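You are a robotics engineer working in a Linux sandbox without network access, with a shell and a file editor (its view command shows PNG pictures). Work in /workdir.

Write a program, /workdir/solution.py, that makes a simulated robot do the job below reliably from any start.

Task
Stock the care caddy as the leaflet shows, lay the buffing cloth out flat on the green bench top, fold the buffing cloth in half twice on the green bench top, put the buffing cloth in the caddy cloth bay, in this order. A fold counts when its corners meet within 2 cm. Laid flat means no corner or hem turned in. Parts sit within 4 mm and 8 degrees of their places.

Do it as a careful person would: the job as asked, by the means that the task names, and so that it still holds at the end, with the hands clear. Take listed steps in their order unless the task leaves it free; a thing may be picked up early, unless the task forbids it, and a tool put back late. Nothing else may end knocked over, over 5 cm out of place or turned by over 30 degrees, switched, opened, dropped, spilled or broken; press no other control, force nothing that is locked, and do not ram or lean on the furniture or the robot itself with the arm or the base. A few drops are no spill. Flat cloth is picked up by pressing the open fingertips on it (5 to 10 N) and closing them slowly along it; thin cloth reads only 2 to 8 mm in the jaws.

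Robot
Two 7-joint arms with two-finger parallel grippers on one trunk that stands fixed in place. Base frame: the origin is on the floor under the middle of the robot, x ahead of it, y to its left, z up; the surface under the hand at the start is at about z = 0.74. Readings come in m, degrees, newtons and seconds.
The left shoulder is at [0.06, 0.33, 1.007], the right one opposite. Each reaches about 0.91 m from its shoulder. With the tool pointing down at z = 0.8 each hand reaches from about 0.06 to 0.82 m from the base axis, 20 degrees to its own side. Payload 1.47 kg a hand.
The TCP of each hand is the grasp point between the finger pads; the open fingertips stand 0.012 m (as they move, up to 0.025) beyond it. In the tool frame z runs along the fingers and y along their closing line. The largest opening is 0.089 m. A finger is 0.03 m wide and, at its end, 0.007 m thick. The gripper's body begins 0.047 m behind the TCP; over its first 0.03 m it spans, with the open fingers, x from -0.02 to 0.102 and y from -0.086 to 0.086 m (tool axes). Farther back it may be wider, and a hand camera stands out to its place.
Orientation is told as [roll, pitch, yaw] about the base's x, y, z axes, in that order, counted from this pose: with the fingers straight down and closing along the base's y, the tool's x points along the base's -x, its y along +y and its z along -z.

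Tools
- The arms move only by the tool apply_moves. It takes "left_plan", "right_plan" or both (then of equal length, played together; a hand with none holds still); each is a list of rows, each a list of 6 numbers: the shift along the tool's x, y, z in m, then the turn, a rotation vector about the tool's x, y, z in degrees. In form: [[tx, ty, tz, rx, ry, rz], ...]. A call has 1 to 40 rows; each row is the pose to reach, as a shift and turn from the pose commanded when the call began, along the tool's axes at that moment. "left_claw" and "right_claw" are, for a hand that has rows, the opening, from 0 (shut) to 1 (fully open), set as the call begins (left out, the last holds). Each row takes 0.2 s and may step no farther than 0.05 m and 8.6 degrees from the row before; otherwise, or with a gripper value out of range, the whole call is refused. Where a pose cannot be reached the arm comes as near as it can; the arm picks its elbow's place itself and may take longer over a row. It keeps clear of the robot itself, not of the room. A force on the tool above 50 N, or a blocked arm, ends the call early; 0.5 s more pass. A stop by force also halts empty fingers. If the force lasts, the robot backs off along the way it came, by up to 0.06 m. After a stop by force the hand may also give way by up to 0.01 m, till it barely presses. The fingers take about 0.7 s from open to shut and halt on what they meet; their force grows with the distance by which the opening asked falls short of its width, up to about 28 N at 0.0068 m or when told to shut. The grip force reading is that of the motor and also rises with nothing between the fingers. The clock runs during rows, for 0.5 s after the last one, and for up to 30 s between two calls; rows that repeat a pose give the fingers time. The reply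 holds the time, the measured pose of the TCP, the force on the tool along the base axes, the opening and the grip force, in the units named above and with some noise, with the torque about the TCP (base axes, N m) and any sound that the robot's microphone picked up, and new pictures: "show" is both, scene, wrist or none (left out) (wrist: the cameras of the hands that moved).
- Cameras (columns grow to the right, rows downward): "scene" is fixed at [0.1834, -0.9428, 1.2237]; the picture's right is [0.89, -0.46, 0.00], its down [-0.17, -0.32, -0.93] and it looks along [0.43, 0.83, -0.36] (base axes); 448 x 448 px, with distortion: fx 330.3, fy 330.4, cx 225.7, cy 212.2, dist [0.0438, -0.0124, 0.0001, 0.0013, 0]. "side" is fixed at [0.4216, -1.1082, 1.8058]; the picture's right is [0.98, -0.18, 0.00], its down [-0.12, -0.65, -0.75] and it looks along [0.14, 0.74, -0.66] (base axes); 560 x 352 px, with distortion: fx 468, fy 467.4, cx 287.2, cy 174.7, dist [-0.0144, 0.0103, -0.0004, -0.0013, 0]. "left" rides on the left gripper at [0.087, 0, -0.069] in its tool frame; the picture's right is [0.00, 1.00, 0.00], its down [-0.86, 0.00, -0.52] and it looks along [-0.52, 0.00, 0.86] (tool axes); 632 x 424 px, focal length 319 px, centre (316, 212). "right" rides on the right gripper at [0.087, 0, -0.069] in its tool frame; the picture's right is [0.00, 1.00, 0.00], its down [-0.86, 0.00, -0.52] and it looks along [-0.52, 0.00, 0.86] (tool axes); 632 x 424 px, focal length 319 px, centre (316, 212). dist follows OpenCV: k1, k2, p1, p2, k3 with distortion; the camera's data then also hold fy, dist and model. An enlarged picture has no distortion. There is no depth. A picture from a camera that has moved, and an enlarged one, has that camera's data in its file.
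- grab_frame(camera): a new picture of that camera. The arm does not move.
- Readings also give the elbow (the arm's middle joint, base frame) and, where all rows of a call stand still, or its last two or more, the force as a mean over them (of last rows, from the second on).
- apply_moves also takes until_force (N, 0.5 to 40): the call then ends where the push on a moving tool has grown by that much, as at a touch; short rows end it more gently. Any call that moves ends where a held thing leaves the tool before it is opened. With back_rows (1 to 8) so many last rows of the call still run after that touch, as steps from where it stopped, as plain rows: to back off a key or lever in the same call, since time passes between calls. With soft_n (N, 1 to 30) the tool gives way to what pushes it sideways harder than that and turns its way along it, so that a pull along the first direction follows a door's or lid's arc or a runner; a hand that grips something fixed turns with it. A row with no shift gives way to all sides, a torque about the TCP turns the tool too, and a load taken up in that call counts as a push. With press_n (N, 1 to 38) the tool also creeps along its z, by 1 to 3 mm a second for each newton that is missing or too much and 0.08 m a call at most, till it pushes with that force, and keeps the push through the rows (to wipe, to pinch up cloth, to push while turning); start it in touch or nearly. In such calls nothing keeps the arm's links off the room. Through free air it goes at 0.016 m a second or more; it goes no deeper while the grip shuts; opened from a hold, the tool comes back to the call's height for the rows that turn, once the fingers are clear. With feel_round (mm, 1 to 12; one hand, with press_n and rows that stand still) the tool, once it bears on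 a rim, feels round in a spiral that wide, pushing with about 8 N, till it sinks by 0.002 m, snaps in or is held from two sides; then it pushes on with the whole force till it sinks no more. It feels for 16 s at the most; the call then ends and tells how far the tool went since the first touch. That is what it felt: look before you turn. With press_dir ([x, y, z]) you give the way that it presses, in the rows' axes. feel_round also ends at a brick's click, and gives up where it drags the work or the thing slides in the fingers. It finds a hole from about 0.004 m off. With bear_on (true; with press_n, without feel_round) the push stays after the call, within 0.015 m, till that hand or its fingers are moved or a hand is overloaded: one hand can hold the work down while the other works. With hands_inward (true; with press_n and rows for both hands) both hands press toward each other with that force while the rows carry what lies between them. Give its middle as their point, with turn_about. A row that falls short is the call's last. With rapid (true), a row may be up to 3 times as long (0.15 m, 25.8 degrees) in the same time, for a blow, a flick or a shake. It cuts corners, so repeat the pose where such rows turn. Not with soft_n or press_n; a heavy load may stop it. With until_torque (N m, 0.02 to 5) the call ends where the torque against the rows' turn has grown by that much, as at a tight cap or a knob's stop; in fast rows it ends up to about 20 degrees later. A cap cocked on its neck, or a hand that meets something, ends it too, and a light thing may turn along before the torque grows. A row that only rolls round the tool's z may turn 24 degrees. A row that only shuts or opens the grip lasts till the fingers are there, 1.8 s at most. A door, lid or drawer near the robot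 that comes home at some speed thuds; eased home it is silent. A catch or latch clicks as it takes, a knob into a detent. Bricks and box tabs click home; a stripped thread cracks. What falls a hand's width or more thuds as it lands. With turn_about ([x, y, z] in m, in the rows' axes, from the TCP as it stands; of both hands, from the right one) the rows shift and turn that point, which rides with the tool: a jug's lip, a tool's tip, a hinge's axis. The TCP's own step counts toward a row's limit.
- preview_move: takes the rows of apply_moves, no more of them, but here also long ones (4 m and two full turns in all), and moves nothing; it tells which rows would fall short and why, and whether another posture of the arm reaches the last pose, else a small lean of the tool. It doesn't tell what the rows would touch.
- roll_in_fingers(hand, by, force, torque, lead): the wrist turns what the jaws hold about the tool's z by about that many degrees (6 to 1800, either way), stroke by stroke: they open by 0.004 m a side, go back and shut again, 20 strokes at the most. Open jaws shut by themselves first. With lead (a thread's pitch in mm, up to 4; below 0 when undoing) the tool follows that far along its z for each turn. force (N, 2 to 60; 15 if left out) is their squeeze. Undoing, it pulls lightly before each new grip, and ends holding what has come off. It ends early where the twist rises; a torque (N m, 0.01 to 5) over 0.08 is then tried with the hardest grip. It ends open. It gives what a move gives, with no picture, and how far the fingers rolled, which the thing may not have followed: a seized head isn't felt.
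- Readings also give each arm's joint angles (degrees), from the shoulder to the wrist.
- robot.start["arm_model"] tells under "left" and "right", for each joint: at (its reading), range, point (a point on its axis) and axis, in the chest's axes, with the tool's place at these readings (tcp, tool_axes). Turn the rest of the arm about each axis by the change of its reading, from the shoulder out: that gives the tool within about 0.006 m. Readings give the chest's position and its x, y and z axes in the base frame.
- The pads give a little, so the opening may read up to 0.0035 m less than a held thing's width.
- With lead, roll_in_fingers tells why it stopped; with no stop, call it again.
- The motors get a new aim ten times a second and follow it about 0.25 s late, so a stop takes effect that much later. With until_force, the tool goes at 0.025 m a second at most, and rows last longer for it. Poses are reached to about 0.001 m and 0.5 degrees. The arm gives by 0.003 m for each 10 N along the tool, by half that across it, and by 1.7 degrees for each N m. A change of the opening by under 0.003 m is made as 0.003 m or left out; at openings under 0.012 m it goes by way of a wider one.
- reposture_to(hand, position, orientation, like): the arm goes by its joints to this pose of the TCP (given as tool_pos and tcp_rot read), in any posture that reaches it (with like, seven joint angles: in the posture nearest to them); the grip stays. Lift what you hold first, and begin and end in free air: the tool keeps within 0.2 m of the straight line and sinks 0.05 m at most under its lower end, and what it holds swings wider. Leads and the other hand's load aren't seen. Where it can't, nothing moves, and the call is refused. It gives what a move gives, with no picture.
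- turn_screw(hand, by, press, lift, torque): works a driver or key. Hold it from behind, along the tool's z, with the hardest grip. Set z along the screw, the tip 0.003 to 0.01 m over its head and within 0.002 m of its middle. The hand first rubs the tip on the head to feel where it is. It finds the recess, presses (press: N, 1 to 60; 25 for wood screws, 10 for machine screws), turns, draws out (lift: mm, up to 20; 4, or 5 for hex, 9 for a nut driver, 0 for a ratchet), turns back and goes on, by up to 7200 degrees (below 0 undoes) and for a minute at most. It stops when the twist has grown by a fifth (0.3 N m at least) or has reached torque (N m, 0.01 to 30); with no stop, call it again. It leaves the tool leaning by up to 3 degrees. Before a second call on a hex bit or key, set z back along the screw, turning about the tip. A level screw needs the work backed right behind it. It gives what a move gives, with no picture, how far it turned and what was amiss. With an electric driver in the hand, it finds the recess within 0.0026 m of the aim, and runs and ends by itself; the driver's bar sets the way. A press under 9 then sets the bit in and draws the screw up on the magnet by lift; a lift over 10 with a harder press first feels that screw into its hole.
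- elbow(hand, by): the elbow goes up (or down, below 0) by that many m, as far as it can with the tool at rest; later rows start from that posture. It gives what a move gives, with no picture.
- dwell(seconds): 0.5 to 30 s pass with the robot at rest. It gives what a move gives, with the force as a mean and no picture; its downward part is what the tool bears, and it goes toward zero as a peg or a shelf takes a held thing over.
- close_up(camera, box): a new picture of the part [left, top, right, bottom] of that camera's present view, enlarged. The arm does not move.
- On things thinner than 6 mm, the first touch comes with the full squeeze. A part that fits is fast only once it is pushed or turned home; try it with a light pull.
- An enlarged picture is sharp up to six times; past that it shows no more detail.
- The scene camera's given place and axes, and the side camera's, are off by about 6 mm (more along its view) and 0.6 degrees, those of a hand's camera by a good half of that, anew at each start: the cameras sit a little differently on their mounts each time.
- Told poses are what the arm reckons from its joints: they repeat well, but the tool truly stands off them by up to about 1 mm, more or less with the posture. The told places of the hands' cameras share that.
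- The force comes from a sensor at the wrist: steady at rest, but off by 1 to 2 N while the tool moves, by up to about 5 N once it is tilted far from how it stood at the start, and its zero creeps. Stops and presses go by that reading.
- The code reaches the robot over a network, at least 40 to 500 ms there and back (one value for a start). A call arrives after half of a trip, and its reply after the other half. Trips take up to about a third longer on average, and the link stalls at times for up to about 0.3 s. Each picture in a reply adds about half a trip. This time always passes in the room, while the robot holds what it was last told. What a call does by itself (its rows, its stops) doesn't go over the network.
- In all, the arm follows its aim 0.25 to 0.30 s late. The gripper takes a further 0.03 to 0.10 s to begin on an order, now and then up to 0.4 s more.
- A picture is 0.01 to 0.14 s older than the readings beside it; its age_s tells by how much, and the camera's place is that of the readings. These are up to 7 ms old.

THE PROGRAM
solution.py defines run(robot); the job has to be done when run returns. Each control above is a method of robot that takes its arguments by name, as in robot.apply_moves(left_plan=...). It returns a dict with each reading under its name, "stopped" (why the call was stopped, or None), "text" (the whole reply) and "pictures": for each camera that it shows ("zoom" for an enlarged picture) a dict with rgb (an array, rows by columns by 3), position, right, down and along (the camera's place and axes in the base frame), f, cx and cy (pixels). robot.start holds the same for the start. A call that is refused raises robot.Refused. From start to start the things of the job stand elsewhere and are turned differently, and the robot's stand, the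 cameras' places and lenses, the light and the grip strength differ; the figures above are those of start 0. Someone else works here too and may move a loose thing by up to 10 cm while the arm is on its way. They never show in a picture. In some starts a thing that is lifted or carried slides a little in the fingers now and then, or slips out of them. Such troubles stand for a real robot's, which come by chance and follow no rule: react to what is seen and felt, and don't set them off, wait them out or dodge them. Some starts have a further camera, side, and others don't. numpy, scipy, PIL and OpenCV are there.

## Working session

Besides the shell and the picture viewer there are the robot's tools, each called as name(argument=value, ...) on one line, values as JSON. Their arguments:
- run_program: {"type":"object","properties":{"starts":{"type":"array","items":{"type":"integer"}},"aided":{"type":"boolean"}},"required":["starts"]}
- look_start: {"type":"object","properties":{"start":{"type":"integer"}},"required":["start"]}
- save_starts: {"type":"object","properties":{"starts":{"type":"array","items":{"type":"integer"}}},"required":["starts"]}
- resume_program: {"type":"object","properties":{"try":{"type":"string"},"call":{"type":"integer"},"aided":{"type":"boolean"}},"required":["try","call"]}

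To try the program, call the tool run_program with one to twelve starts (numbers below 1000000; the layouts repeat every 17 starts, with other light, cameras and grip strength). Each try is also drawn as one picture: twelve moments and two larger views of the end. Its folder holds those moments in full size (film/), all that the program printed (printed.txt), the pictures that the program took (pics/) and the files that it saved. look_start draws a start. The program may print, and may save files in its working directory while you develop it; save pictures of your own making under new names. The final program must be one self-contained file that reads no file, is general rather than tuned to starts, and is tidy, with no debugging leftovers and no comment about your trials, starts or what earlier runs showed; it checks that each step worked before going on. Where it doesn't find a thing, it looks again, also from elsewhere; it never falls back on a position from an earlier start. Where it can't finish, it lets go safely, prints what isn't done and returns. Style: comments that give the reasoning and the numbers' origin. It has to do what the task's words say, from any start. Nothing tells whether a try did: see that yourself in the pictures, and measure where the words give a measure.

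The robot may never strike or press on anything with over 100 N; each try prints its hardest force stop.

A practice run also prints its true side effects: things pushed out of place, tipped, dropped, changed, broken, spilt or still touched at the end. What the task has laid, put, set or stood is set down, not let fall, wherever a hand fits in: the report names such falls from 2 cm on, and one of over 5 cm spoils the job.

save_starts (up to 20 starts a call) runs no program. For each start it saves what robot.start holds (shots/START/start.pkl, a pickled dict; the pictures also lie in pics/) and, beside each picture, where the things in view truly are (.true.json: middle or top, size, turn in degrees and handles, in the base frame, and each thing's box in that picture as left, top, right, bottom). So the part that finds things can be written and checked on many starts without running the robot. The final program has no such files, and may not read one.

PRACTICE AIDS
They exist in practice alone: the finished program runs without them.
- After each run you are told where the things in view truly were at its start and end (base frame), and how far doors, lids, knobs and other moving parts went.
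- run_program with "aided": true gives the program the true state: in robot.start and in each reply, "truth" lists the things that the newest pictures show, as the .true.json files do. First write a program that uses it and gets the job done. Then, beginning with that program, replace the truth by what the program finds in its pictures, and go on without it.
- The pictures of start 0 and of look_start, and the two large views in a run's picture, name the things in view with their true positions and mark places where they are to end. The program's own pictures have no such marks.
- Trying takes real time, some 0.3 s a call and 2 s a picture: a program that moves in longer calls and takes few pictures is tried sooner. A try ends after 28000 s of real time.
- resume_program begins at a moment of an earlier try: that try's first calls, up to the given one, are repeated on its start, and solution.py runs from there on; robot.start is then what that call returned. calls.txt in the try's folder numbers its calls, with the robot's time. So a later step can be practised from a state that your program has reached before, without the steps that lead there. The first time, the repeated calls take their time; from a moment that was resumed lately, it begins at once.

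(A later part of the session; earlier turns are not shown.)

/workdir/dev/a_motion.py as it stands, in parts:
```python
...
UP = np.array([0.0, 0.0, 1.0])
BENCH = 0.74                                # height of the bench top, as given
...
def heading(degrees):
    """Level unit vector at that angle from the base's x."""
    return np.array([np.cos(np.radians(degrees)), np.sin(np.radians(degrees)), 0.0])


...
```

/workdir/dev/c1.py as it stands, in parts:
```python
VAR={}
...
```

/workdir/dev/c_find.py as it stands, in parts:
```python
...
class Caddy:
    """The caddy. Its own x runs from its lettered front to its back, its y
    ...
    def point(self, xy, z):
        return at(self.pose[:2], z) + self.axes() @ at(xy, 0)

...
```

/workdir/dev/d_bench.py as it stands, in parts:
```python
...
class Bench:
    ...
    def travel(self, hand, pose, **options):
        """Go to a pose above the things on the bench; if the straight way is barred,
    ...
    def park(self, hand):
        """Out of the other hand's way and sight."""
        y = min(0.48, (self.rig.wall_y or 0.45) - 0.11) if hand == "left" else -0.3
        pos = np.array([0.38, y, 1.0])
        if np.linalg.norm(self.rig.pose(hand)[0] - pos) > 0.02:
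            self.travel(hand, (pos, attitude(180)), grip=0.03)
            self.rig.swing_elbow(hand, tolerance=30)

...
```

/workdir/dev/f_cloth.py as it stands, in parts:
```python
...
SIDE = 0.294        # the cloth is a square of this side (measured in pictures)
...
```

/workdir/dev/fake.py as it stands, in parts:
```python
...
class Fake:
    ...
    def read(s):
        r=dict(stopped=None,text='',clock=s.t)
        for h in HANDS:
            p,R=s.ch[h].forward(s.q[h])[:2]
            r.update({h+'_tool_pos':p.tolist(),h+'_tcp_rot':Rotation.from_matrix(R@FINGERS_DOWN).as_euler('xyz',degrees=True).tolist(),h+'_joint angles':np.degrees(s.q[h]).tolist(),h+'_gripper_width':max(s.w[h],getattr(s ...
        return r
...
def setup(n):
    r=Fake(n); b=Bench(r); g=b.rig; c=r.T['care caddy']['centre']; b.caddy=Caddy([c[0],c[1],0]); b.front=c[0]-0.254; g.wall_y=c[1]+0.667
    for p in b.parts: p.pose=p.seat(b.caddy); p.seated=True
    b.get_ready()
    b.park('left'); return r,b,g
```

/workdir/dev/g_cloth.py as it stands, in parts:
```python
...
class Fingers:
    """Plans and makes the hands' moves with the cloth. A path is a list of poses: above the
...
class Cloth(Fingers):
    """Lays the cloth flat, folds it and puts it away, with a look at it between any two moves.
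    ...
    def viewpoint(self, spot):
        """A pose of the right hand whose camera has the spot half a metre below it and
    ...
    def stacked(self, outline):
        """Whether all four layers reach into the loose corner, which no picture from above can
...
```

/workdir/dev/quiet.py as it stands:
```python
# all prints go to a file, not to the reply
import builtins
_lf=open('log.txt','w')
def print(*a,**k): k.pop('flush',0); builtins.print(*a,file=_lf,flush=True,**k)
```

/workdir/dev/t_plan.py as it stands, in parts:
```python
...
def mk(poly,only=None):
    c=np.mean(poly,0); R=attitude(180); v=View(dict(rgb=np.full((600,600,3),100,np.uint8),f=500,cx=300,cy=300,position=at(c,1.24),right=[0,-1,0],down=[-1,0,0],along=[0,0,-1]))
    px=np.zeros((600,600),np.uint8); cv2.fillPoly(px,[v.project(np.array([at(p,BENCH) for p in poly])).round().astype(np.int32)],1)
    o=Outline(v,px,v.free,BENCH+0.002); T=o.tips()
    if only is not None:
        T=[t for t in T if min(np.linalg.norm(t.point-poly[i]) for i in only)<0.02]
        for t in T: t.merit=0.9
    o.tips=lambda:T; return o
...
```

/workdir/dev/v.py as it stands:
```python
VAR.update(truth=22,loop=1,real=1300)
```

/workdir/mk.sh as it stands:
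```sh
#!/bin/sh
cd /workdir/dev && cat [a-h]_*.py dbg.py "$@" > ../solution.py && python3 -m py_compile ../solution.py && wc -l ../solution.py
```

```bash
cd /workdir; cat dev/a_motion.py
```

```text
import contextlib
import itertools

import cv2
import numpy as np
from scipy import ndimage, optimize
from scipy.spatial.distance import cdist
from scipy.spatial.transform import Rotation

HANDS = ("left", "right")
OTHER = {"left": "right", "right": "left"}
UP = np.array([0.0, 0.0, 1.0])
BENCH = 0.74                                # height of the bench top, as given

# ---------------------------------------------------------------------------
# The hand, from the robot's description
# ---------------------------------------------------------------------------
FINGERS_DOWN = np.diag([-1.0, 1.0, -1.0])   # tool axes at roll = pitch = yaw = 0
FULL_OPENING = 0.089
CAMERA_AT = np.array([0.087, 0.0, -0.069])  # in the tool's frame


class Failed(Exception):
    """A step could not be done; the text says which."""


def tip_length(opening):
    """How far the fingertips stand beyond the TCP. They swing on links, from
    0.012 m when open to 0.025 m (the values between: touched on the bench)."""
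    return float(np.interp(opening, [0.0, 0.022, 0.044, 0.067, 0.089],
                           [0.0242, 0.025, 0.0237, 0.0195, 0.012]))


def hand_boxes(opening):
    """The hand as boxes (two corners each, tool frame), measured in pictures
    of one hand taken by the other. The first ten are the fingers and their links."""
    tip, pad = tip_length(opening), opening / 2
    finger = [(0.0, 0.008, 0.008), (0.008, 0.040, 0.014), (0.040, 0.052, 0.024),
              (0.052, 0.064, 0.033), (0.064, 0.095, 0.044)]     # from and to (behind the tip), thickness
    boxes = [[(-0.016, side * pad, tip - end), (0.016, side * (pad + thick), tip - start)]
             for side in (1, -1) for start, end, thick in finger]
    boxes += [[(-0.024, -0.053, -0.100), (0.030, 0.053, -0.047)],     # body
              [(-0.038, -0.053, -0.190), (0.038, 0.053, -0.100)],
              [(-0.058, -0.016, -0.122), (-0.030, 0.016, -0.080)],    # box on its back
              [(0.030, -0.006, -0.130), (0.075, 0.006, -0.090)],      # the camera and its stalk
              [(0.073, -0.016, -0.100), (0.112, 0.016, -0.063)]]
    return np.array(boxes)


def box_points(box, spacing):
    """Points on a box's faces, corners included, at most `spacing` apart."""
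    counts = np.ceil(np.abs(box[1] - box[0]) / spacing).astype(int) + 1
    index = np.indices(counts).reshape(3, -1).T
    index = index[((index == 0) | (index == counts - 1)).any(1)]
    return box[0] + index / (counts - 1) * (box[1] - box[0])


def hand_points(opening, spacing=0.011):
    return np.vstack([box_points(box, spacing) for box in hand_boxes(opening)])


class Block:
    """An obstacle: a box whose upright edges are rounded by `radius`, so also a cylinder."""

    def __init__(self, centre, axes, half, radius=0.0):
        self.centre, self.axes, self.half, self.radius = centre, axes, np.array(half), radius

    def points(self):
        return self.centre + box_points(np.array([-self.half, self.half]), 0.05) @ self.axes.T

    def distance(self, points):
        beyond = np.maximum(np.abs((points - self.centre) @ self.axes) - self.half, 0)
        sideways = np.maximum(np.hypot(beyond[..., 0], beyond[..., 1]) - self.radius, 0)
        return np.hypot(sideways, beyond[..., 2])


def turn(axis, angle):
    """Rotation matrix about a unit axis, angle in radians (Rodrigues)."""
    x, y, z = axis
    cross = np.array([[0, -z, y], [z, 0, -x], [-y, x, 0]])
    return np.eye(3) + np.sin(angle) * cross + (1 - np.cos(angle)) * cross @ cross


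def rotvec(matrix):
    return Rotation.from_matrix(matrix).as_rotvec()


def heading(degrees):
    """Level unit vector at that angle from the base's x."""
    return np.array([np.cos(np.radians(degrees)), np.sin(np.radians(degrees)), 0.0])


def bearing(vector):
    return float(np.degrees(np.arctan2(vector[1], vector[0])))


def wrap(degrees, period=360.0):
    return (degrees + period / 2) % period - period / 2


def unit(vector):
    return np.asarray(vector, float) / max(np.linalg.norm(vector), 1e-9)


def at(xy, z):
    return np.array([xy[0], xy[1], z], float)


def attitude(yaw, lean=0.0, toward=0.0):
    """Tool axes: fingers down, turned by yaw, then leant so that the tips
    swing by `lean` degrees toward the heading `toward`."""
    return (turn(np.cross(heading(toward), UP), np.radians(lean))
            @ turn(UP, np.radians(yaw)) @ FINGERS_DOWN)


# ---------------------------------------------------------------------------
# Kinematics. The robot does not keep its arms off the room, so every path is
# first played through on this model.
# ---------------------------------------------------------------------------
class Chain:
    """One arm, built from robot.start["arm_model"]."""

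    HAND = hand_points(0.06, spacing=0.035)

    def __init__(self, model, chest):
        self.zero = np.radians(model["at"])
        self.limits = np.radians(model["range"])
        self.points = np.array(model["point"]) + chest
        self.axes = np.array([unit(a) for a in model["axis"]])
        self.tcp = np.array(model["tcp"]) + chest
        self.tool = np.array(model["tool_axes"]).T
        self.shoulder = self.points[0]

    def forward(self, q):
        """TCP, tool axes, and each joint's point and axis at the angles q."""
        rot, shift = np.eye(3), np.zeros(3)
        points, axes = np.empty((7, 3)), np.empty((7, 3))
        for i in range(7):
            points[i] = rot @ self.points[i] + shift
            axes[i] = rot @ self.axes[i]
            rot = rot @ turn(self.axes[i], q[i] - self.zero[i])
            shift = points[i] - rot @ self.points[i]
        return rot @ self.tcp + shift, rot @ self.tool, points, axes

    @staticmethod
    def swivel(points):
        """Angle of the elbow about the line shoulder-wrist; 0 is on top, and
        it grows toward the robot's left."""
        line = unit(points[4] - points[0])
        left = unit(np.cross(UP, line))
        elbow = points[3] - points[0]
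        return np.arctan2(elbow @ left, elbow @ np.cross(line, left))

    def solve(self, q, pos, rot, swivel=None, rounds=8):
        """Joint angles for a pose by least-norm steps from q, which is how
        the robot itself picks its elbow. None if the pose is not reached."""
        q = np.array(q, float)
        for _ in range(rounds):
            p, r, points, axes = self.forward(q)
            error = np.r_[pos - p, rotvec(rot @ r.T)]
            jac = np.vstack([np.cross(axes, p - points).T, axes.T])
            if swivel is not None:
                now = self.swivel(points)
                slope = [(self.swivel(self.forward(q + 1e-4 * e)[2]) - now) / 1e-4
                         for e in np.eye(7)]
                jac = np.vstack([jac, 0.2 * np.array(slope)])
                error = np.r_[error, 0.2 * (swivel - now)]
            if np.abs(error).max() < 3e-4:
                return q
            step = jac.T @ np.linalg.solve(jac @ jac.T + 1e-5 * np.eye(len(error)), error)
            q += step * min(1.0, 0.4 / np.abs(step).max())
        return None

    def posture(self, pos, rot, swivel, like=None):
        """Joint angles with the elbow above, swung by `swivel` (radians). The shoulder's three
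        joints can put it there in two ways; the one is taken that is nearer to the angles `like`."""
        azimuth = np.radians(bearing(pos - self.shoulder))
        sense = self.axes[0][2]        # the left arm counts its odd joints the other way
        side = np.sign(swivel)
        seed = np.array([sense * (azimuth + 1.3 * side), 0.5 * abs(side),
                         -sense * 1.3 * side, 1.9, 0.0, 1.2, 0.0])
        r = self.forward(seed)[1]
        seed[6] = sense * np.arctan2(rot[:, 0] @ r[:, 1], rot[:, 0] @ r[:, 0])
        q = self.solve(seed, pos, rot, swivel, rounds=40)
        if q is None:
            return None
        twins = np.array([q, np.r_[q[0] + np.pi, -q[1], q[2] + np.pi, q[3:]]])
        twins[:, 0::2] = wrap(twins[:, 0::2], 2 * np.pi)
        if like is None or np.argmin(np.abs(twins - like)[:, :3].sum(1)) == 0:
            return twins[0]
        return self.solve(twins[1], pos, rot, swivel)

    def spheres(self, q):
        """Centres and radii of spheres round the links and on the hand. The
        housings at the elbow stand 0.115 m out to one side, those at the wrist 0.08 m."""
        p, r, points, axes = self.forward(q)
        elbow, wrist = points[3], points[4]
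        housing = elbow + 0.07 * axes[3]
        arm = [elbow, housing, points[2], 0.6 * housing + 0.4 * wrist, 0.3 * elbow + 0.7 * wrist,
               wrist + 0.035 * axes[5], wrist - 0.035 * axes[5], points[6]]
        return (np.vstack([arm, p - 0.21 * r[:, 2], p + self.HAND @ r.T]),
                np.r_[np.full(9, 0.048), np.zeros(len(self.HAND))])


def between(start, goal, share, spin):
    """The pose part of the way from start to goal. `spin` adds whole turns
    about the fingers' axis, to go round the way that joint 7 has room for."""
    (p0, r0), (p1, r1) = start, goal
    axis = np.cross(r0[:, 2], r1[:, 2])
    swing = np.arctan2(np.linalg.norm(axis), r0[:, 2] @ r1[:, 2])
    axis = unit(axis)
    rest = (turn(axis, swing) @ r0).T @ r1
    twist = np.arctan2(rest[1, 0], rest[0, 0]) + 2 * np.pi * spin
    return (p0 + share * (p1 - p0), turn(axis, share * swing) @ r0 @ turn(UP, share * twist),
            np.degrees(np.hypot(swing, twist)))


class Rig:
    """The robot, moved by poses in the base frame."""

    # Swivels of the elbows to choose from, the usual one first. The left elbow leans inward, away
    # from the wall, and so far that the upper arm does not pass the upright, where it could flip.
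    SWIVELS = {"left": np.radians([-30, -45, -60, -15, -75, 20, 40]), "right": np.radians([0, -25, -50, 20])}
    # Room kept to the joints' ends (degrees): near them the robot swings its elbow.
    MARGIN = np.radians([[12, 12, 12, 22, 12, 12, 35], [12, 12, 12, 10, 12, 12, 35]])

    def __init__(self, robot):
        self.robot = robot
        self.now = robot.start
        chest = np.array(robot.start["chest position"])
        self.chain = {h: Chain(robot.start["arm_model"][h], chest) for h in HANDS}
        self.mount = {h: np.zeros(6) for h in HANDS}   # the cameras' errors, once measured
        self.light = {}                                # the green top's colour in each
        self.wall_y = None
        self.obstacles = []      # Blocks that the whole arm keeps off

    def call(self, name, **args):
        reply = getattr(self.robot, name)(**args)
        if "left_tool_pos" in reply:
            self.now = reply
        return reply

    def pose(self, hand):
        rot = Rotation.from_euler("xyz", self.now[hand + "_tcp_rot"], degrees=True)
        return np.array(self.now[hand + "_tool_pos"]), rot.as_matrix() @ FINGERS_DOWN

    def joints(self):
        return {h: np.radians(self.now[h + "_joint angles"]) for h in HANDS}

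    def opening(self, hand):
        return self.now[hand + "_gripper_width"]

    # -- planning -------------------------------------------------------------
    def off_the_room(self, centres, radii):
        """The least distance of these spheres from the wall and the obstacles."""
        wall = np.inf if self.wall_y is None else (self.wall_y - centres[:, 1] - radii).min()
        return min([wall] + [(block.distance(centres) - radii).min() for block in self.obstacles])

    def room(self, joints, hands):
        """The least distance of these arms from the wall, the obstacles and the other arm. The
        robot itself halts where a link comes within 0.03 m of the other arm, so that much is taken off."""
        spheres = {h: self.chain[h].spheres(joints[h]) for h in HANDS}
        (left, left_radii), (right, right_radii) = spheres.values()
        link = (left_radii[:, None] + right_radii) > 0
        least = (cdist(left, right) - left_radii[:, None] - right_radii - np.where(link, 0.035, 0.012)).min()
        return min([least] + [self.off_the_room(*spheres[h]) for h in hands])

    def slack(self, joints, hands):
        """The least room that any joint has beyond its margin (radians). An upper arm that
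        comes upright with the elbow bent sideways can flip over, so that counts as an end too."""
        least = np.inf
        for q, limits in ((joints[h], self.chain[h].limits) for h in hands):
            upright = max(abs(q[1]) - np.radians(15), 0.6 - abs(np.sin(q[2])))
            least = min(least, upright, (np.array([q - limits[:, 0], limits[:, 1] - q]) - self.MARGIN).min())
        return least

    def follow(self, joints, rows, lenient=False):
        """Joint angles after the hands' rows, or None if an arm falls short or comes
        too near a joint's end or an obstacle (unless it is leaving). What was planned
        is done leniently, as an elbow is never quite where the plan had it."""
        slack = min(self.slack(joints, rows) - 0.03, 0) - 0.12 * lenient
        room = min(self.room(joints, rows) - 0.004, 0.008) - 0.004 * lenient
        joints = dict(joints)
        for poses in zip(*rows.values()):
            for hand, pose in zip(rows, poses):
                joints[hand] = self.chain[hand].solve(joints[hand], *pose)
                if joints[hand] is None:
                    return None
            if self.slack(joints, rows) < slack or self.room(joints, rows) < room:
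                return None
        return joints

    def way(self, paths, joints=None, lenient=False):
        """The whole turns about the fingers (see `between`) with which the hands get along
        their paths, and the joint angles then; None for both if they can't."""
        joints = joints or self.joints()
        starts = {h: self.chain[h].forward(joints[h])[:2] for h in paths}
        for turns in itertools.product((0, 1, -1), repeat=len(paths)):
            spins = dict(zip(paths, turns))
            end = self.follow(joints, self.rows(starts, paths, 0.05, 12.0, spins), lenient)
            if end is not None:
                return spins, end
        return None, None

    def harmless(self, paths):
        """Whether the arms touch nothing on these paths, though they may fall short or swing their elbows."""
        for hand, poses in self.rows({h: self.pose(h) for h in paths}, paths, 0.01, 4.0).items():
            chain, q = self.chain[hand], self.joints()[hand]
            least = min(self.off_the_room(*chain.spheres(q)) - 0.002, 0.02)
            for pose in poses:
                nearer = chain.solve(q, *pose)
                q = q if nearer is None else nearer
                if self.off_the_room(*chain.spheres(q)) < least:
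                    return False
        return True

    def postures(self, poses, choices=None, room=0.012):
        """One after another, the joint angles that put these hands at their poses with that much room."""
        found = {h: {} for h in poses}
        orders = itertools.product(*(range(len(self.SWIVELS[h][:choices])) for h in poses))
        for order in sorted(orders, key=sum):
            joints = self.joints()
            for hand, i in zip(poses, order):
                if i not in found[hand]:
                    usual = found[hand].get(0)
                    q = self.chain[hand].posture(*poses[hand], self.SWIVELS[hand][i], usual)
                    # The elbow has to get there from its usual place without the upper arm passing the upright.
                    found[hand][i] = None if i and q is not None and q[1] * usual[1] < 0 and abs(usual[1]) > 0.26 else q
                joints[hand] = found[hand][i]
                if found[hand].get(0) is None:      # out of reach, whatever the elbow does
                    return
            if all(q is not None for q in joints.values()):
                if self.slack(joints, poses) >= 0 and self.room(joints, poses) >= room:
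                    yield joints

    def rehearsals(self, paths, choices=None, room=0.012):
        """One after another, the joint angles at the paths' first poses from which the hands get through the rest."""
        starts = {h: path[0] for h, path in paths.items()}
        rows = self.rows(starts, {h: path[1:] for h, path in paths.items()}, 0.06, 15.0)
        return (joints for joints in self.postures(starts, choices, room) if self.follow(joints, rows) is not None)

    def rehearse(self, paths, choices=None):
        return next(self.rehearsals(paths, choices), None)

    def fits(self, hand, poses):
        """Whether the hand, in its usual posture, can go through these poses."""
        return self.rehearse({hand: poses}, choices=1) is not None

    @staticmethod
    def rows(starts, paths, step, degrees, spins=None):
        """The hands' paths, cut alike into rows of at most step and degrees."""
        here = dict(starts)
        rows = {h: [] for h in paths}
        for i in range(len(next(iter(paths.values())))):
            spin = {h: spins[h] if spins and i == 0 else 0 for h in paths}
            count = max(max(np.linalg.norm(paths[h][i][0] - here[h][0]) / step,
                            between(here[h], paths[h][i], 0, spin[h])[2] / degrees) for h in paths)
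            count = max(1, int(np.ceil(count)))
            for h in paths:
                rows[h] += [between(here[h], paths[h][i], k / count, spin[h])[:2]
                            for k in range(1, count + 1)]
                here[h] = paths[h][i]
        return rows

    # -- moving ---------------------------------------------------------------
    def play(self, paths, step=0.04, degrees=8.0, hold=0, grip=None, anyway=False, **options):
        """Move the hands together through their lists of (position, axes).
        `anyway` is for short moves, such as letting go, that need not go well as long as they are harmless."""
        spins = self.way(paths)[0] or self.way(paths, lenient=True)[0]
        if spins is None and not (anyway and self.harmless(paths)):
            raise Failed(f"there is no clear way for the {' and '.join(paths)} arm")
        starts = {h: self.pose(h) for h in paths}
        rows = {h: r + r[-1:] * hold for h, r in self.rows(starts, paths, step, degrees, spins).items()}
        for first in range(0, len(next(iter(rows.values()))), 40):
            for h in paths:
                pos, rot = starts[h]
                part = rows[h][first:first + 40]
                options[h + "_plan"] = [np.r_[(p - pos) @ rot, np.degrees(rotvec(rot.T @ r))].tolist()
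                                        for p, r in part]
                if grip is not None:
                    options[h + "_claw"] = float(np.clip(grip / FULL_OPENING, 0, 1))
                starts[h] = part[-1]
            reply = self.call("apply_moves", **options)
            if reply["stopped"]:
                break
        return reply

    def go(self, hand, pos, rot=None, **options):
        rot = self.pose(hand)[1] if rot is None else rot
        return self.play({hand: [(np.asarray(pos, float), rot)]}, **options)

    def grip(self, hands, opening, rows=1, **options):
        """Set the opening (m) with the arms at rest."""
        for h in [hands] if isinstance(hands, str) else hands:
            options[h + "_plan"] = [[0.0] * 6] * rows
            options[h + "_claw"] = float(np.clip(opening / FULL_OPENING, 0, 1))
        return self.call("apply_moves", **options)

    def swing_elbow(self, hand, goal=None, tolerance=8.0):
        """Bring the elbow to where it is at the joint angles `goal`, or to its usual place. The robot goes there
        by its joints; the tool then dips by 15 mm in a step of 25 degrees, or by 2.5 mm in one of 10. From a posture of
        another kind it swings wide, which is only done high above the things: False if it is not done for that reason."""
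        chain, (pos, rot), joints = self.chain[hand], self.pose(hand), self.joints()
        now = chain.swivel(chain.forward(joints[hand])[2])
        swivel = self.SWIVELS[hand][0] if goal is None else chain.swivel(chain.forward(goal)[2])
        last = chain.posture(pos, rot, swivel, goal)
        if last is None or np.abs(last - joints[hand]).max() < np.radians(tolerance):
            return True
        if self.slack({**joints, hand: last}, [hand]) < -0.2 or self.room({**joints, hand: last}, [hand]) < 0:
            return True
        steps, step = [joints[hand]], np.radians(10 if pos[2] < BENCH + 0.07 else 25)
        for value in np.linspace(now, swivel, int(np.ceil(abs(swivel - now) / step)) + 1)[1:-1]:
            q = chain.solve(steps[-1], pos, rot, value, rounds=30)
            if q is not None and self.slack({hand: q}, [hand]) > -0.15:
                steps.append(q)
        steps.append(last)
        for passed in (np.linspace(a, b, 9) for a, b in zip(steps, steps[1:])):
            swept = np.array([chain.spheres(q)[0][-len(chain.HAND):] for q in passed])
            room = min(self.room({**joints, hand: q}, [hand]) for q in passed)
            if np.abs(swept - swept[0]).max() > 0.03 and (swept[..., 2].min() < BENCH + 0.14 or room < -0.03):
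                return False
        try:
            for q in steps[1:]:
                self.call("reposture_to", hand=hand, position=pos.tolist(),
                          orientation=list(self.now[hand + "_tcp_rot"]), like=np.degrees(q).tolist())
        except self.robot.Refused:
            pass        # nothing has moved then, and the next move is checked from where the elbow is
        return True

    def prepare(self, paths):
        """Swing the elbows, if need be, so that the hands get along these paths. False if they can't."""
        if self.way(paths)[0] is not None:
            return True
        room = min(self.room(self.joints(), paths) - 0.004, 0.012)
        for joints in itertools.islice(self.rehearsals({h: [self.pose(h)] + p for h, p in paths.items()}, room=room), 3):
            for hand in paths:
                self.swing_elbow(hand, joints[hand], 2.0)
            if self.way(paths)[0] is not None:
                return True
        return self.way(paths, lenient=True)[0] is not None

    def insist(self, *choices, **options):
        """A short move that has to be made: the first of these paths that is clear, or else is harmless."""
        tests = (lambda paths: self.way(paths, lenient=True)[0], self.prepare, self.harmless)
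        return self.play(next((paths for test in tests for paths in choices if test(paths)), choices[0]), anyway=True, **options)
```

```bash
cd /workdir; cat > dev/c2.py <<'E'
_rng=np.random.default_rng()
def _var(s,k,d):
    v=VAR.get(k,d)
    if isinstance(v,list):
        v=v[_rng.integers(len(v))]; print('   var',k,v)
    return v
Fingers.variant=_var
_tips=Cloth.tips
def _ttips(s,o):
    t=s.rig.truth.get('buffing cloth')
    if t and VAR.get('known') and not len(s.known):
        s.known=np.array(t['own_corners']); r=_tips(s,o); s.known=[]; return r
    return _tips(s,o)
Cloth.tips=_ttips
_stacked=Cloth.stacked
def _tst(s,o):
    r=_stacked(s,o); print('   stacked',r); return True
Cloth.stacked=_tst
def _apart(C,folds):
    C=np.array(C); D=cdist(C,C)*1e3
    return round(D.max()) if folds==2 else round(min(max(D[0,1],D[2,3]),max(D[0,3],D[1,2]))) if folds==1 else ''
E
echo "VAR.update(truth=27,loop=1,real=1700,known=1,taken2=[0.028,0.032,0.036],along=[0,0.01,0.02],over=[0.004,0.008])" > dev/v.py; ./mk.sh quiet.py r1.py c1.py c2.py v.py
cat > /tmp/t1.py <<'E'
import sys; sys.argv=['x']
exec(open('/workdir/dev/t_plan.py').read())
for n in (2,12,15,10):
    r,b,g=setup(n); c=Cloth(b); m=c.middle; S=SIDE/2
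    def rect(t,w,a,b): u=np.cross(w,UP); return [t+i*a/2*w+j*b/2*u for i,j in ((1,1),(1,-1),(-1,-1),(-1,1))]
    c.folds=2; c.spines=[heading(180),heading(-90)]
    for spot in (m+(S/2,S/2,0), b.caddy.point(Caddy.BAY,BENCH)):
        b.park('left'); b.travel('right',c.viewpoint(spot)); t=r.t
        k=[]; Cloth.debug=lambda s,tag,h,*a:k.append((tag,a))
        print(n,c.stacked(mk(rect(spot,heading(0),S,S))),k,r.t-t)
E
python3 /tmp/t1.py
```

```text
2759 ../solution.py
2 True [('felt', ((np.float64(0.026319017011982027), np.float64(-6.672341269942095e-05)),))] 19.6
2 True [('felt', ((np.float64(0.026369691217753566), np.float64(-2.32240084274693e-06)),))] 14.5
12 True [('felt', ((np.float64(0.026300614815990553), np.float64(-0.00010235071701725218)),))] 17.6
12 True [('felt', ((np.float64(0.02636802848394071), np.float64(-1.773377926728159e-06)),))] 14.5
15 True [('felt', ((np.float64(0.026246604669182272), np.float64(-0.0001619602339930637)),))] 19.4
15 True [('felt', ((np.float64(0.026371784259000552), np.float64(8.095317667322632e-06)),))] 16.5
10 True [('felt', ((np.float64(0.02636367419820207), np.float64(-1.6472857307103794e-05)),))] 20.4
10 True [] 0.0
```

```bash
cd /workdir; cat dev/e_stock.py
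```

```text
# ---------------------------------------------------------------------------
# Stocking the caddy. The right hand does it all: only it reaches the pockets.
# ---------------------------------------------------------------------------
class Grasp:
    """A way to hold a part: the hand turned by `yaw` about the part's axis and
    tipped by `pitch` about its closing line, which leaves the pads flat on it.
    `pos` and `rot` are the hand's pose in the part's frame."""

    PLAY = 0.011        # the jaws come down this much wider than the part

    def __init__(self, part, yaw, pitch):
        shape = part.shape
        self.part, self.yaw, self.pitch = part, yaw, pitch
        self.width = 2 * (shape.radius + np.abs(heading(yaw + 90)[:2]) @ shape.core)
        self.rot = attitude(yaw, pitch, yaw + 180)
        tip = tip_length(self.width)
        if part.upright():
            # The middle of what the pads touch lies on the part's axis, and no
            # corner of a fingertip (0.016 m from its middle) comes lower than `hold`.
            behind = min(0.02, (shape.height - part.hold) / 2)
            height = part.hold + behind * -self.rot[2, 2] + 0.016 * abs(self.rot[2, 0])
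            self.pos = height * UP - (tip - behind) * self.rot[:, 2]
        else:
            # On a part that lies, the lower corner of the fingertips stops 2 mm
            # over what it lies on (a part's own x then points down).
            rise = 0.002 + 0.016 * abs(self.rot[0, 0]) - shape.radius - shape.core[0]
            self.pos = np.array([-max(rise, -0.012), 0, 0.5 * shape.height]) - tip * self.rot[:, 2]
        self.origin = None      # at the moment it was taken: a picture, the hand's pose and the part's

    def hand_at(self, foot, axes):
        return foot + axes @ self.pos, axes @ self.rot

    def part_at(self, pos, rot):
        axes = rot @ self.rot.T
        return pos - axes @ self.pos, axes

    def correct(self, hand, part):
        """Take these poses of the hand and of the part for the grasp."""
        self.pos, self.rot = (hand[0] - part[0]) @ part[1], part[1].T @ hand[1]

    def points(self):
        """The part's surface in the tool's frame."""
        mesh = self.part.shape.mesh[:, ::4]
        mesh = np.concatenate([mesh] + [mesh[:-1] + s * np.diff(mesh, axis=0) for s in (0.25, 0.5, 0.75)])
        return (mesh.reshape(-1, 3) - self.pos) @ self.rot


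class Stocker:
    ENOUGH = 0.012      # more clearance than this is no better

    def __init__(self, bench):
        self.bench, self.rig = bench, bench.rig

    def stock(self):
        """Fill the pockets in the leaflet's order. A part that slips, or that
        someone moves, is looked for and taken afresh."""
        for part in self.bench.parts:
            for _ in range(10):
                if not part.seated:
                    self.stow(part)
            if not part.seated:
                raise Failed(f"the {part.name} is not in its pocket")

    def stow(self, part):
        """One try at a part."""
        if part.pose is None:
            self.bench.hunt(part)
        grasp = self.plan(part)
        if not self.pick(grasp):
            return
        if not (self.insert(grasp) if part.upright() else self.stand_up(grasp)):
            self.put_back(grasp)
            self.bench.hunt(part, self.rig.pose("right")[0])
        # A part may also have dropped into its pocket.
        if part.upright() and np.linalg.norm((part.pose[0] - part.seat(self.bench.caddy)[0])[:2]) < 0.03:
            self.check_seat(part)

    # -- choosing how to hold and turn --------------------------------------------
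    def choose(self, part, options, opening):
        """Of (key, hand pose) options, the key of the one that is clearest of
        the neighbours and, that given, the least turn away; None if none fits."""
        points, now, rated = hand_points(opening), self.rig.pose("right")[1], []
        for key, pose in options:
            room = min(self.bench.clearance(points, [pose], part), self.ENOUGH)
            rated.append((room - 0.0006 * np.linalg.norm(rotvec(now.T @ pose[1])), room, key, pose))
        for _, room, key, (pos, rot) in sorted(rated, key=lambda r: -r[0]):
            if room > 0.0015 and self.rig.fits("right", [(pos, rot), (pos + 0.04 * UP, rot)]):
                return key
        return None

    def goal(self, grasp):
        """Where the part is to go, as a pose: into its pocket, turned in any way
        that fits; a fallen part is first stood on a free spot of the bench."""
        part, caddy = grasp.part, self.bench.caddy
        if part.upright():
            foot, axes = part.seat(caddy)
            poses = [(foot, axes @ turn(UP, a)) for a in np.radians(np.arange(0, 360, 10 if part.round else 180))]
        else:
            spots = self.bench.free_spots(part)
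            poses = [(foot, turn(UP, a)) for foot in spots for a in np.radians(np.arange(0, 360, 20))]
        return self.choose(part, [(pose, grasp.hand_at(*pose)) for pose in poses], grasp.width + 0.007)

    def plan(self, part):
        """A grasp that fits both where the part is and where it is to go."""
        if part.upright():
            yaws = range(0, 360, 10 if part.round else 90)
            choices = [[(yaw, pitch) for yaw in yaws for pitch in {size, -size}] for size in (0, 12, 24, 36)]
        else:
            # Half of the quarter turn is taken before it, half after.
            choices = [[(0, size), (180, -size)] for size in (55, 65, 45, 75, 90)]
        for choice in choices:
            grasps = [Grasp(part, *angles) for angles in choice]
            for width in sorted({round(g.width, 4) for g in grasps}):
                options = [(g, g.hand_at(*part.pose)) for g in grasps if round(g.width, 4) == width]
                for _ in range(2):
                    grasp = self.choose(part, options, width + Grasp.PLAY)
                    if grasp is not None and self.goal(grasp) is not None:
                        return grasp
                    options = [option for option in options if option[0] is not grasp]
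        raise Failed(f"the hand cannot get at the {part.name}")

    # -- picking ----------------------------------------------------------------
    def over(self, pose, height=HOVER):
        pose = at(pose[0], max(height, pose[0][2] + 0.03)), pose[1]
        return self.bench.leant("right", *pose) or pose

    def pick(self, grasp):
        """Take the part. False if it is not where it was, or the way is not clear any more."""
        bench, rig, part = self.bench, self.rig, grasp.part
        opening, before = grasp.width + Grasp.PLAY, part.pose
        bench.travel("right", self.over(grasp.hand_at(*before)), grip=opening, hold=1)
        if part not in bench.note_parts(hand_view(rig, "right"), [p for p in bench.parts if not p.seated]):
            bench.hunt(part)
            return False
        if part.pose[1][:, 0] @ before[1][:, 0] < -0.7:      # the eraser looks alike from both ends
            part.pose = part.pose[0], turn(UP, np.pi) @ part.pose[1]
        pos, rot = grasp.hand_at(*part.pose)
        if (np.linalg.norm(part.pose[0] - before[0]) > 0.012 or np.abs(part.pose[1] - before[1]).max() > 0.3
                or bench.clearance(hand_points(opening), [(pos, rot)], part) < 0.0012):
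            return False
        # Quickly to just over the part, then slowly enough to stop at a touch.
        top = max(body[:, 2].max() for body in part.shape.bodies(*part.pose))
        above = at(pos, top + tip_length(opening) + 0.012), rot
        rig.play({"right": [self.over((pos, rot), rig.pose("right")[0][2]), above]})
        stopped = rig.go("right", pos, rot, step=0.01, until_force=5)["stopped"]
        view = hand_view(rig, "right")
        pose, agreed = part.refine(view, view.free, part.pose, 0.005)
        self.debug0(locals())
        if not stopped and agreed > 0.3 and np.linalg.norm(pose[0] - part.pose[0]) < 0.003:
            rig.grip("right", 0.0)
            if abs(rig.opening("right") - grasp.width + 0.0015) < 0.004:
                self.note_grasp(grasp, (pose[0] + part.pose[0]) / 2)
                return True
            rig.grip("right", opening)
        rig.go("right", *above)
        return False

    def note_grasp(self, grasp, foot):
        """Record how the part sits in the jaws, which have drawn it to their middle."""
        part, (pos, rot) = grasp.part, self.rig.pose("right")
        closing, axes = at(rot[:, 1], 0), part.pose[1]
        if not (part.round and part.upright()):
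            axes = turn(UP, np.radians(bearing(closing) - bearing(axes @ grasp.rot[:, 1]))) @ axes
        foot = foot + closing * ((pos - foot) @ closing)
        # The pocket will be judged by the camera, so the middle is taken as that sees it.
        view = hand_view(self.rig, "right")
        shift = part.shape.fit(view, lambda v: (foot + v[0] * closing, axes), [0.0], view.free, prior=300)[0]
        part.pose = foot + np.clip(shift[0], -0.001, 0.001) * closing, axes
        grasp.correct((pos, rot), part.pose)
        grasp.origin = view, (pos, rot), part.pose
        self.dy = shift[0]

    def holds(self, grasp, view):
        """Whether the part is still held well enough; the grasp is brought up to date.
        The camera rides with the hand, so unless the part has slid or turned between
        the pads, its edges and print are on the same pixels as when it was taken."""
        rig, shape = self.rig, grasp.part.shape
        if abs(rig.opening("right") - grasp.width + 0.0015) > 0.004:
            return False
        first, (pos, rot), (foot, axes) = grasp.origin
        pivot = pos + (tip_length(grasp.width) - 0.012) * rot[:, 2]
        points, normals = foot + shape.surface[0] @ axes.T, shape.surface[1] @ axes.T
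        points = points[(((first.pos - points) * normals).sum(1) > 0)
                        & (first.sample(first.free, first.project(points)) > 0.99)]
        before, after = first.sample(first.edges(), first.project(points)), view.edges()
        before = unit(before - before.mean())

        def moved(values):
            tipped = turn(rot[:, 1], values[1])
            return tipped, pivot - tipped @ (pivot + values[0] * axes[:, 2])

        def score(rows):
            pixels = first.project(np.array([points @ r.T + p for r, p in map(moved, rows)], np.float32))
            seen = view.sample(after, pixels)
            seen -= seen.mean(1, keepdims=True)
            return seen @ before / np.maximum(np.linalg.norm(seen, axis=1), 1e-6)

        trials = level_grid((-0.003, -0.2), (0.016, 0.2), (0.001, 0.02), 0).reshape(-1, 3)[:, :2]
        values, match = climb(score, trials[np.argmax(score(trials))], (0.0005, 0.01))
        still = score(np.zeros((1, 2)))[0]
        self.debug(locals())
        if match < still + 0.1:
            values = np.zeros(2)
        if match < 0.4 or values[0] > 0.014 or abs(values[1]) > 0.19:
            return False
        tipped, shift = moved(values)
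        grasp.correct((pos, rot), (tipped @ foot + shift, tipped @ axes))
        return True

    # -- carrying and putting down ------------------------------------------------
    def carry(self, grasp, goal):
        """Take the part to that pose, as low as the other things allow: it falls less if it slips."""
        bench, rig = self.bench, self.rig
        start, end = rig.pose("right"), grasp.hand_at(*goal)
        points = np.vstack([hand_points(grasp.width, 0.016), grasp.points()])
        needed = min(0.8 * bench.clearance(points, [end], grasp.part), self.ENOUGH)
        for raised in np.arange(0.006, 0.15, 0.012):
            path = [bench.leant("right", at(start[0], max(start[0][2], end[0][2] + raised)), start[1]),
                    bench.leant("right", end[0] + raised * UP, end[1]), end]
            lifted = None if None in path else rig.way({"right": path[:1]}, lenient=True)[1]
            spins = lifted and rig.way({"right": path[1:]}, lifted, lenient=True)[0]
            print("     carry",round(raised,3),[p is None for p in path],spins) if spins is None else 0
            if spins is not None:
                rows = rig.rows({"right": path[0]}, {"right": path[1:2]}, 0.008, 4.0, spins)["right"]
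                if bench.clearance(points, rows, grasp.part) >= min(needed, 0.8 * bench.clearance(points, path[:1], grasp.part)):
                    return not (rig.go("right", *path[0], step=0.02)["stopped"]
                                or rig.play({"right": path[1:]}, step=0.03, hold=1)["stopped"])
        return False

    def insert(self, grasp):
        """Carry the part to its pocket and lower it in. False if it is still in the hand, or lost."""
        bench, rig, part = self.bench, self.rig, grasp.part
        goal = self.goal(grasp)
        if goal is None or not self.carry(grasp, (at(goal[0], Caddy.TOP + 0.016), goal[1])):
            print('     no carry',goal is None)
            return False
        # Pocket and part are seen by one camera from the same distance, so its errors and the arm's drop out.
        view = hand_view(rig, "right")
        if not self.holds(grasp, view):
            return False
        part.pose = grasp.part_at(*rig.pose("right"))
        if not bench.recheck_caddy(view):
            return False
        seat, axes = part.seat(bench.caddy)[0], goal[1]
        if not part.round:
            axes = bench.caddy.axes() @ turn(UP, np.pi * (axes[:, 0] @ bench.caddy.axes()[:, 0] < 0))
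        # The hand wanders by about 0.5 mm, so a part that catches on the rim gets a second
        # try at the same place, and then at places round it, as far apart as the pocket's play.
        misses = [np.zeros(3)] * 2 + [0.0015 * heading(a) for a in (0, 180, 60, 240, 120, 300)]
        for miss in misses + [0.003 * heading(a) for a in range(0, 360, 45)]:
            above, down = (grasp.hand_at(at(seat + miss, z), axes) for z in (Caddy.TOP + 0.003, seat[2] - 0.003))
            rig.play({"right": [(at(rig.pose("right")[0], max(above[0][2], rig.pose("right")[0][2])), above[1]),
                                above]}, step=0.02)
            rig.go("right", *down, step=0.005, until_force=5)
            self.debug2(locals())
            if rig.opening("right") < grasp.width - 0.006:
                return False
            # On the rim the rounded foot sinks by 4 mm at most.
            if grasp.part_at(*rig.pose("right"))[0][2] < Caddy.TOP - 0.008:
                self.release(grasp, grasp.width + 0.007)
                part.pose = seat, axes
                return True
        return False

    def stand_up(self, grasp):
        """Turn a fallen part upright in the air and stand it on the bench."""
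        rig, part = self.rig, grasp.part
        goal = self.goal(grasp)
        if goal is None:
            return False
        end = grasp.hand_at(*goal)
        high = HOVER + 0.06
        path = [(at(rig.pose("right")[0], high), rig.pose("right")[1]), (at(end[0], high), end[1]),
                (end[0] + 0.02 * UP, end[1])]
        lifted = rig.way({"right": path[:1]})[1]
        if lifted is None or rig.way({"right": path[1:]}, lifted)[0] is None:
            return False
        if rig.go("right", *path[0], step=0.025)["stopped"] or rig.play({"right": path[1:]}, step=0.025)["stopped"]:
            return False
        rig.go("right", end[0] - 0.005 * UP, end[1], step=0.005, until_force=4)
        self.release(grasp, grasp.width + 0.014)
        part.pose = goal
        return True

    def release(self, grasp, opening):
        """Open, and draw the hand straight up off the part."""
        self.rig.grip("right", opening)
        pos, rot = self.rig.pose("right")
        self.rig.play({"right": [(pos + 0.04 * UP, rot), self.over((pos, rot), HOVER + 0.015)]}, hold=1)

    def put_back(self, grasp):
        """Set whatever is still in the jaws down where the part came from. It
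        may hang far lower than it was taken, so the hand feels its way down."""
        rig = self.rig
        if rig.opening("right") > 0.005:
            (pos, rot), origin = rig.pose("right"), grasp.origin[1]
            if np.linalg.norm((pos - origin[0])[:2]) > 0.005:
                high = HOVER + 0.07
                rig.go("right", *self.over((pos, rot), high), step=0.025)
                rig.play({"right": [self.over(origin, high), (origin[0] + 0.06 * UP, origin[1])]}, step=0.025)
            rig.go("right", *origin, step=0.01, until_force=4)
        self.release(grasp, grasp.width + Grasp.PLAY)
        grasp.part.pose = None

    def check_seat(self, part):
        """Look whether the part stands in its pocket; if not, find where it is."""
        bench, rig = self.bench, self.rig
        for yaw in (None, 200, 100, 290):
            part.pose, part.seated = part.seat(bench.caddy), True
            if yaw is not None:
                bench.travel("right", self.over((part.pose[0], attitude(yaw)), HOVER + 0.015), hold=1)
            view = hand_view(rig, "right")
            bench.recheck_caddy(view)
            if bench.shows_seated(view, part):
                return
        part.seated = False
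        bench.hunt(part)
```

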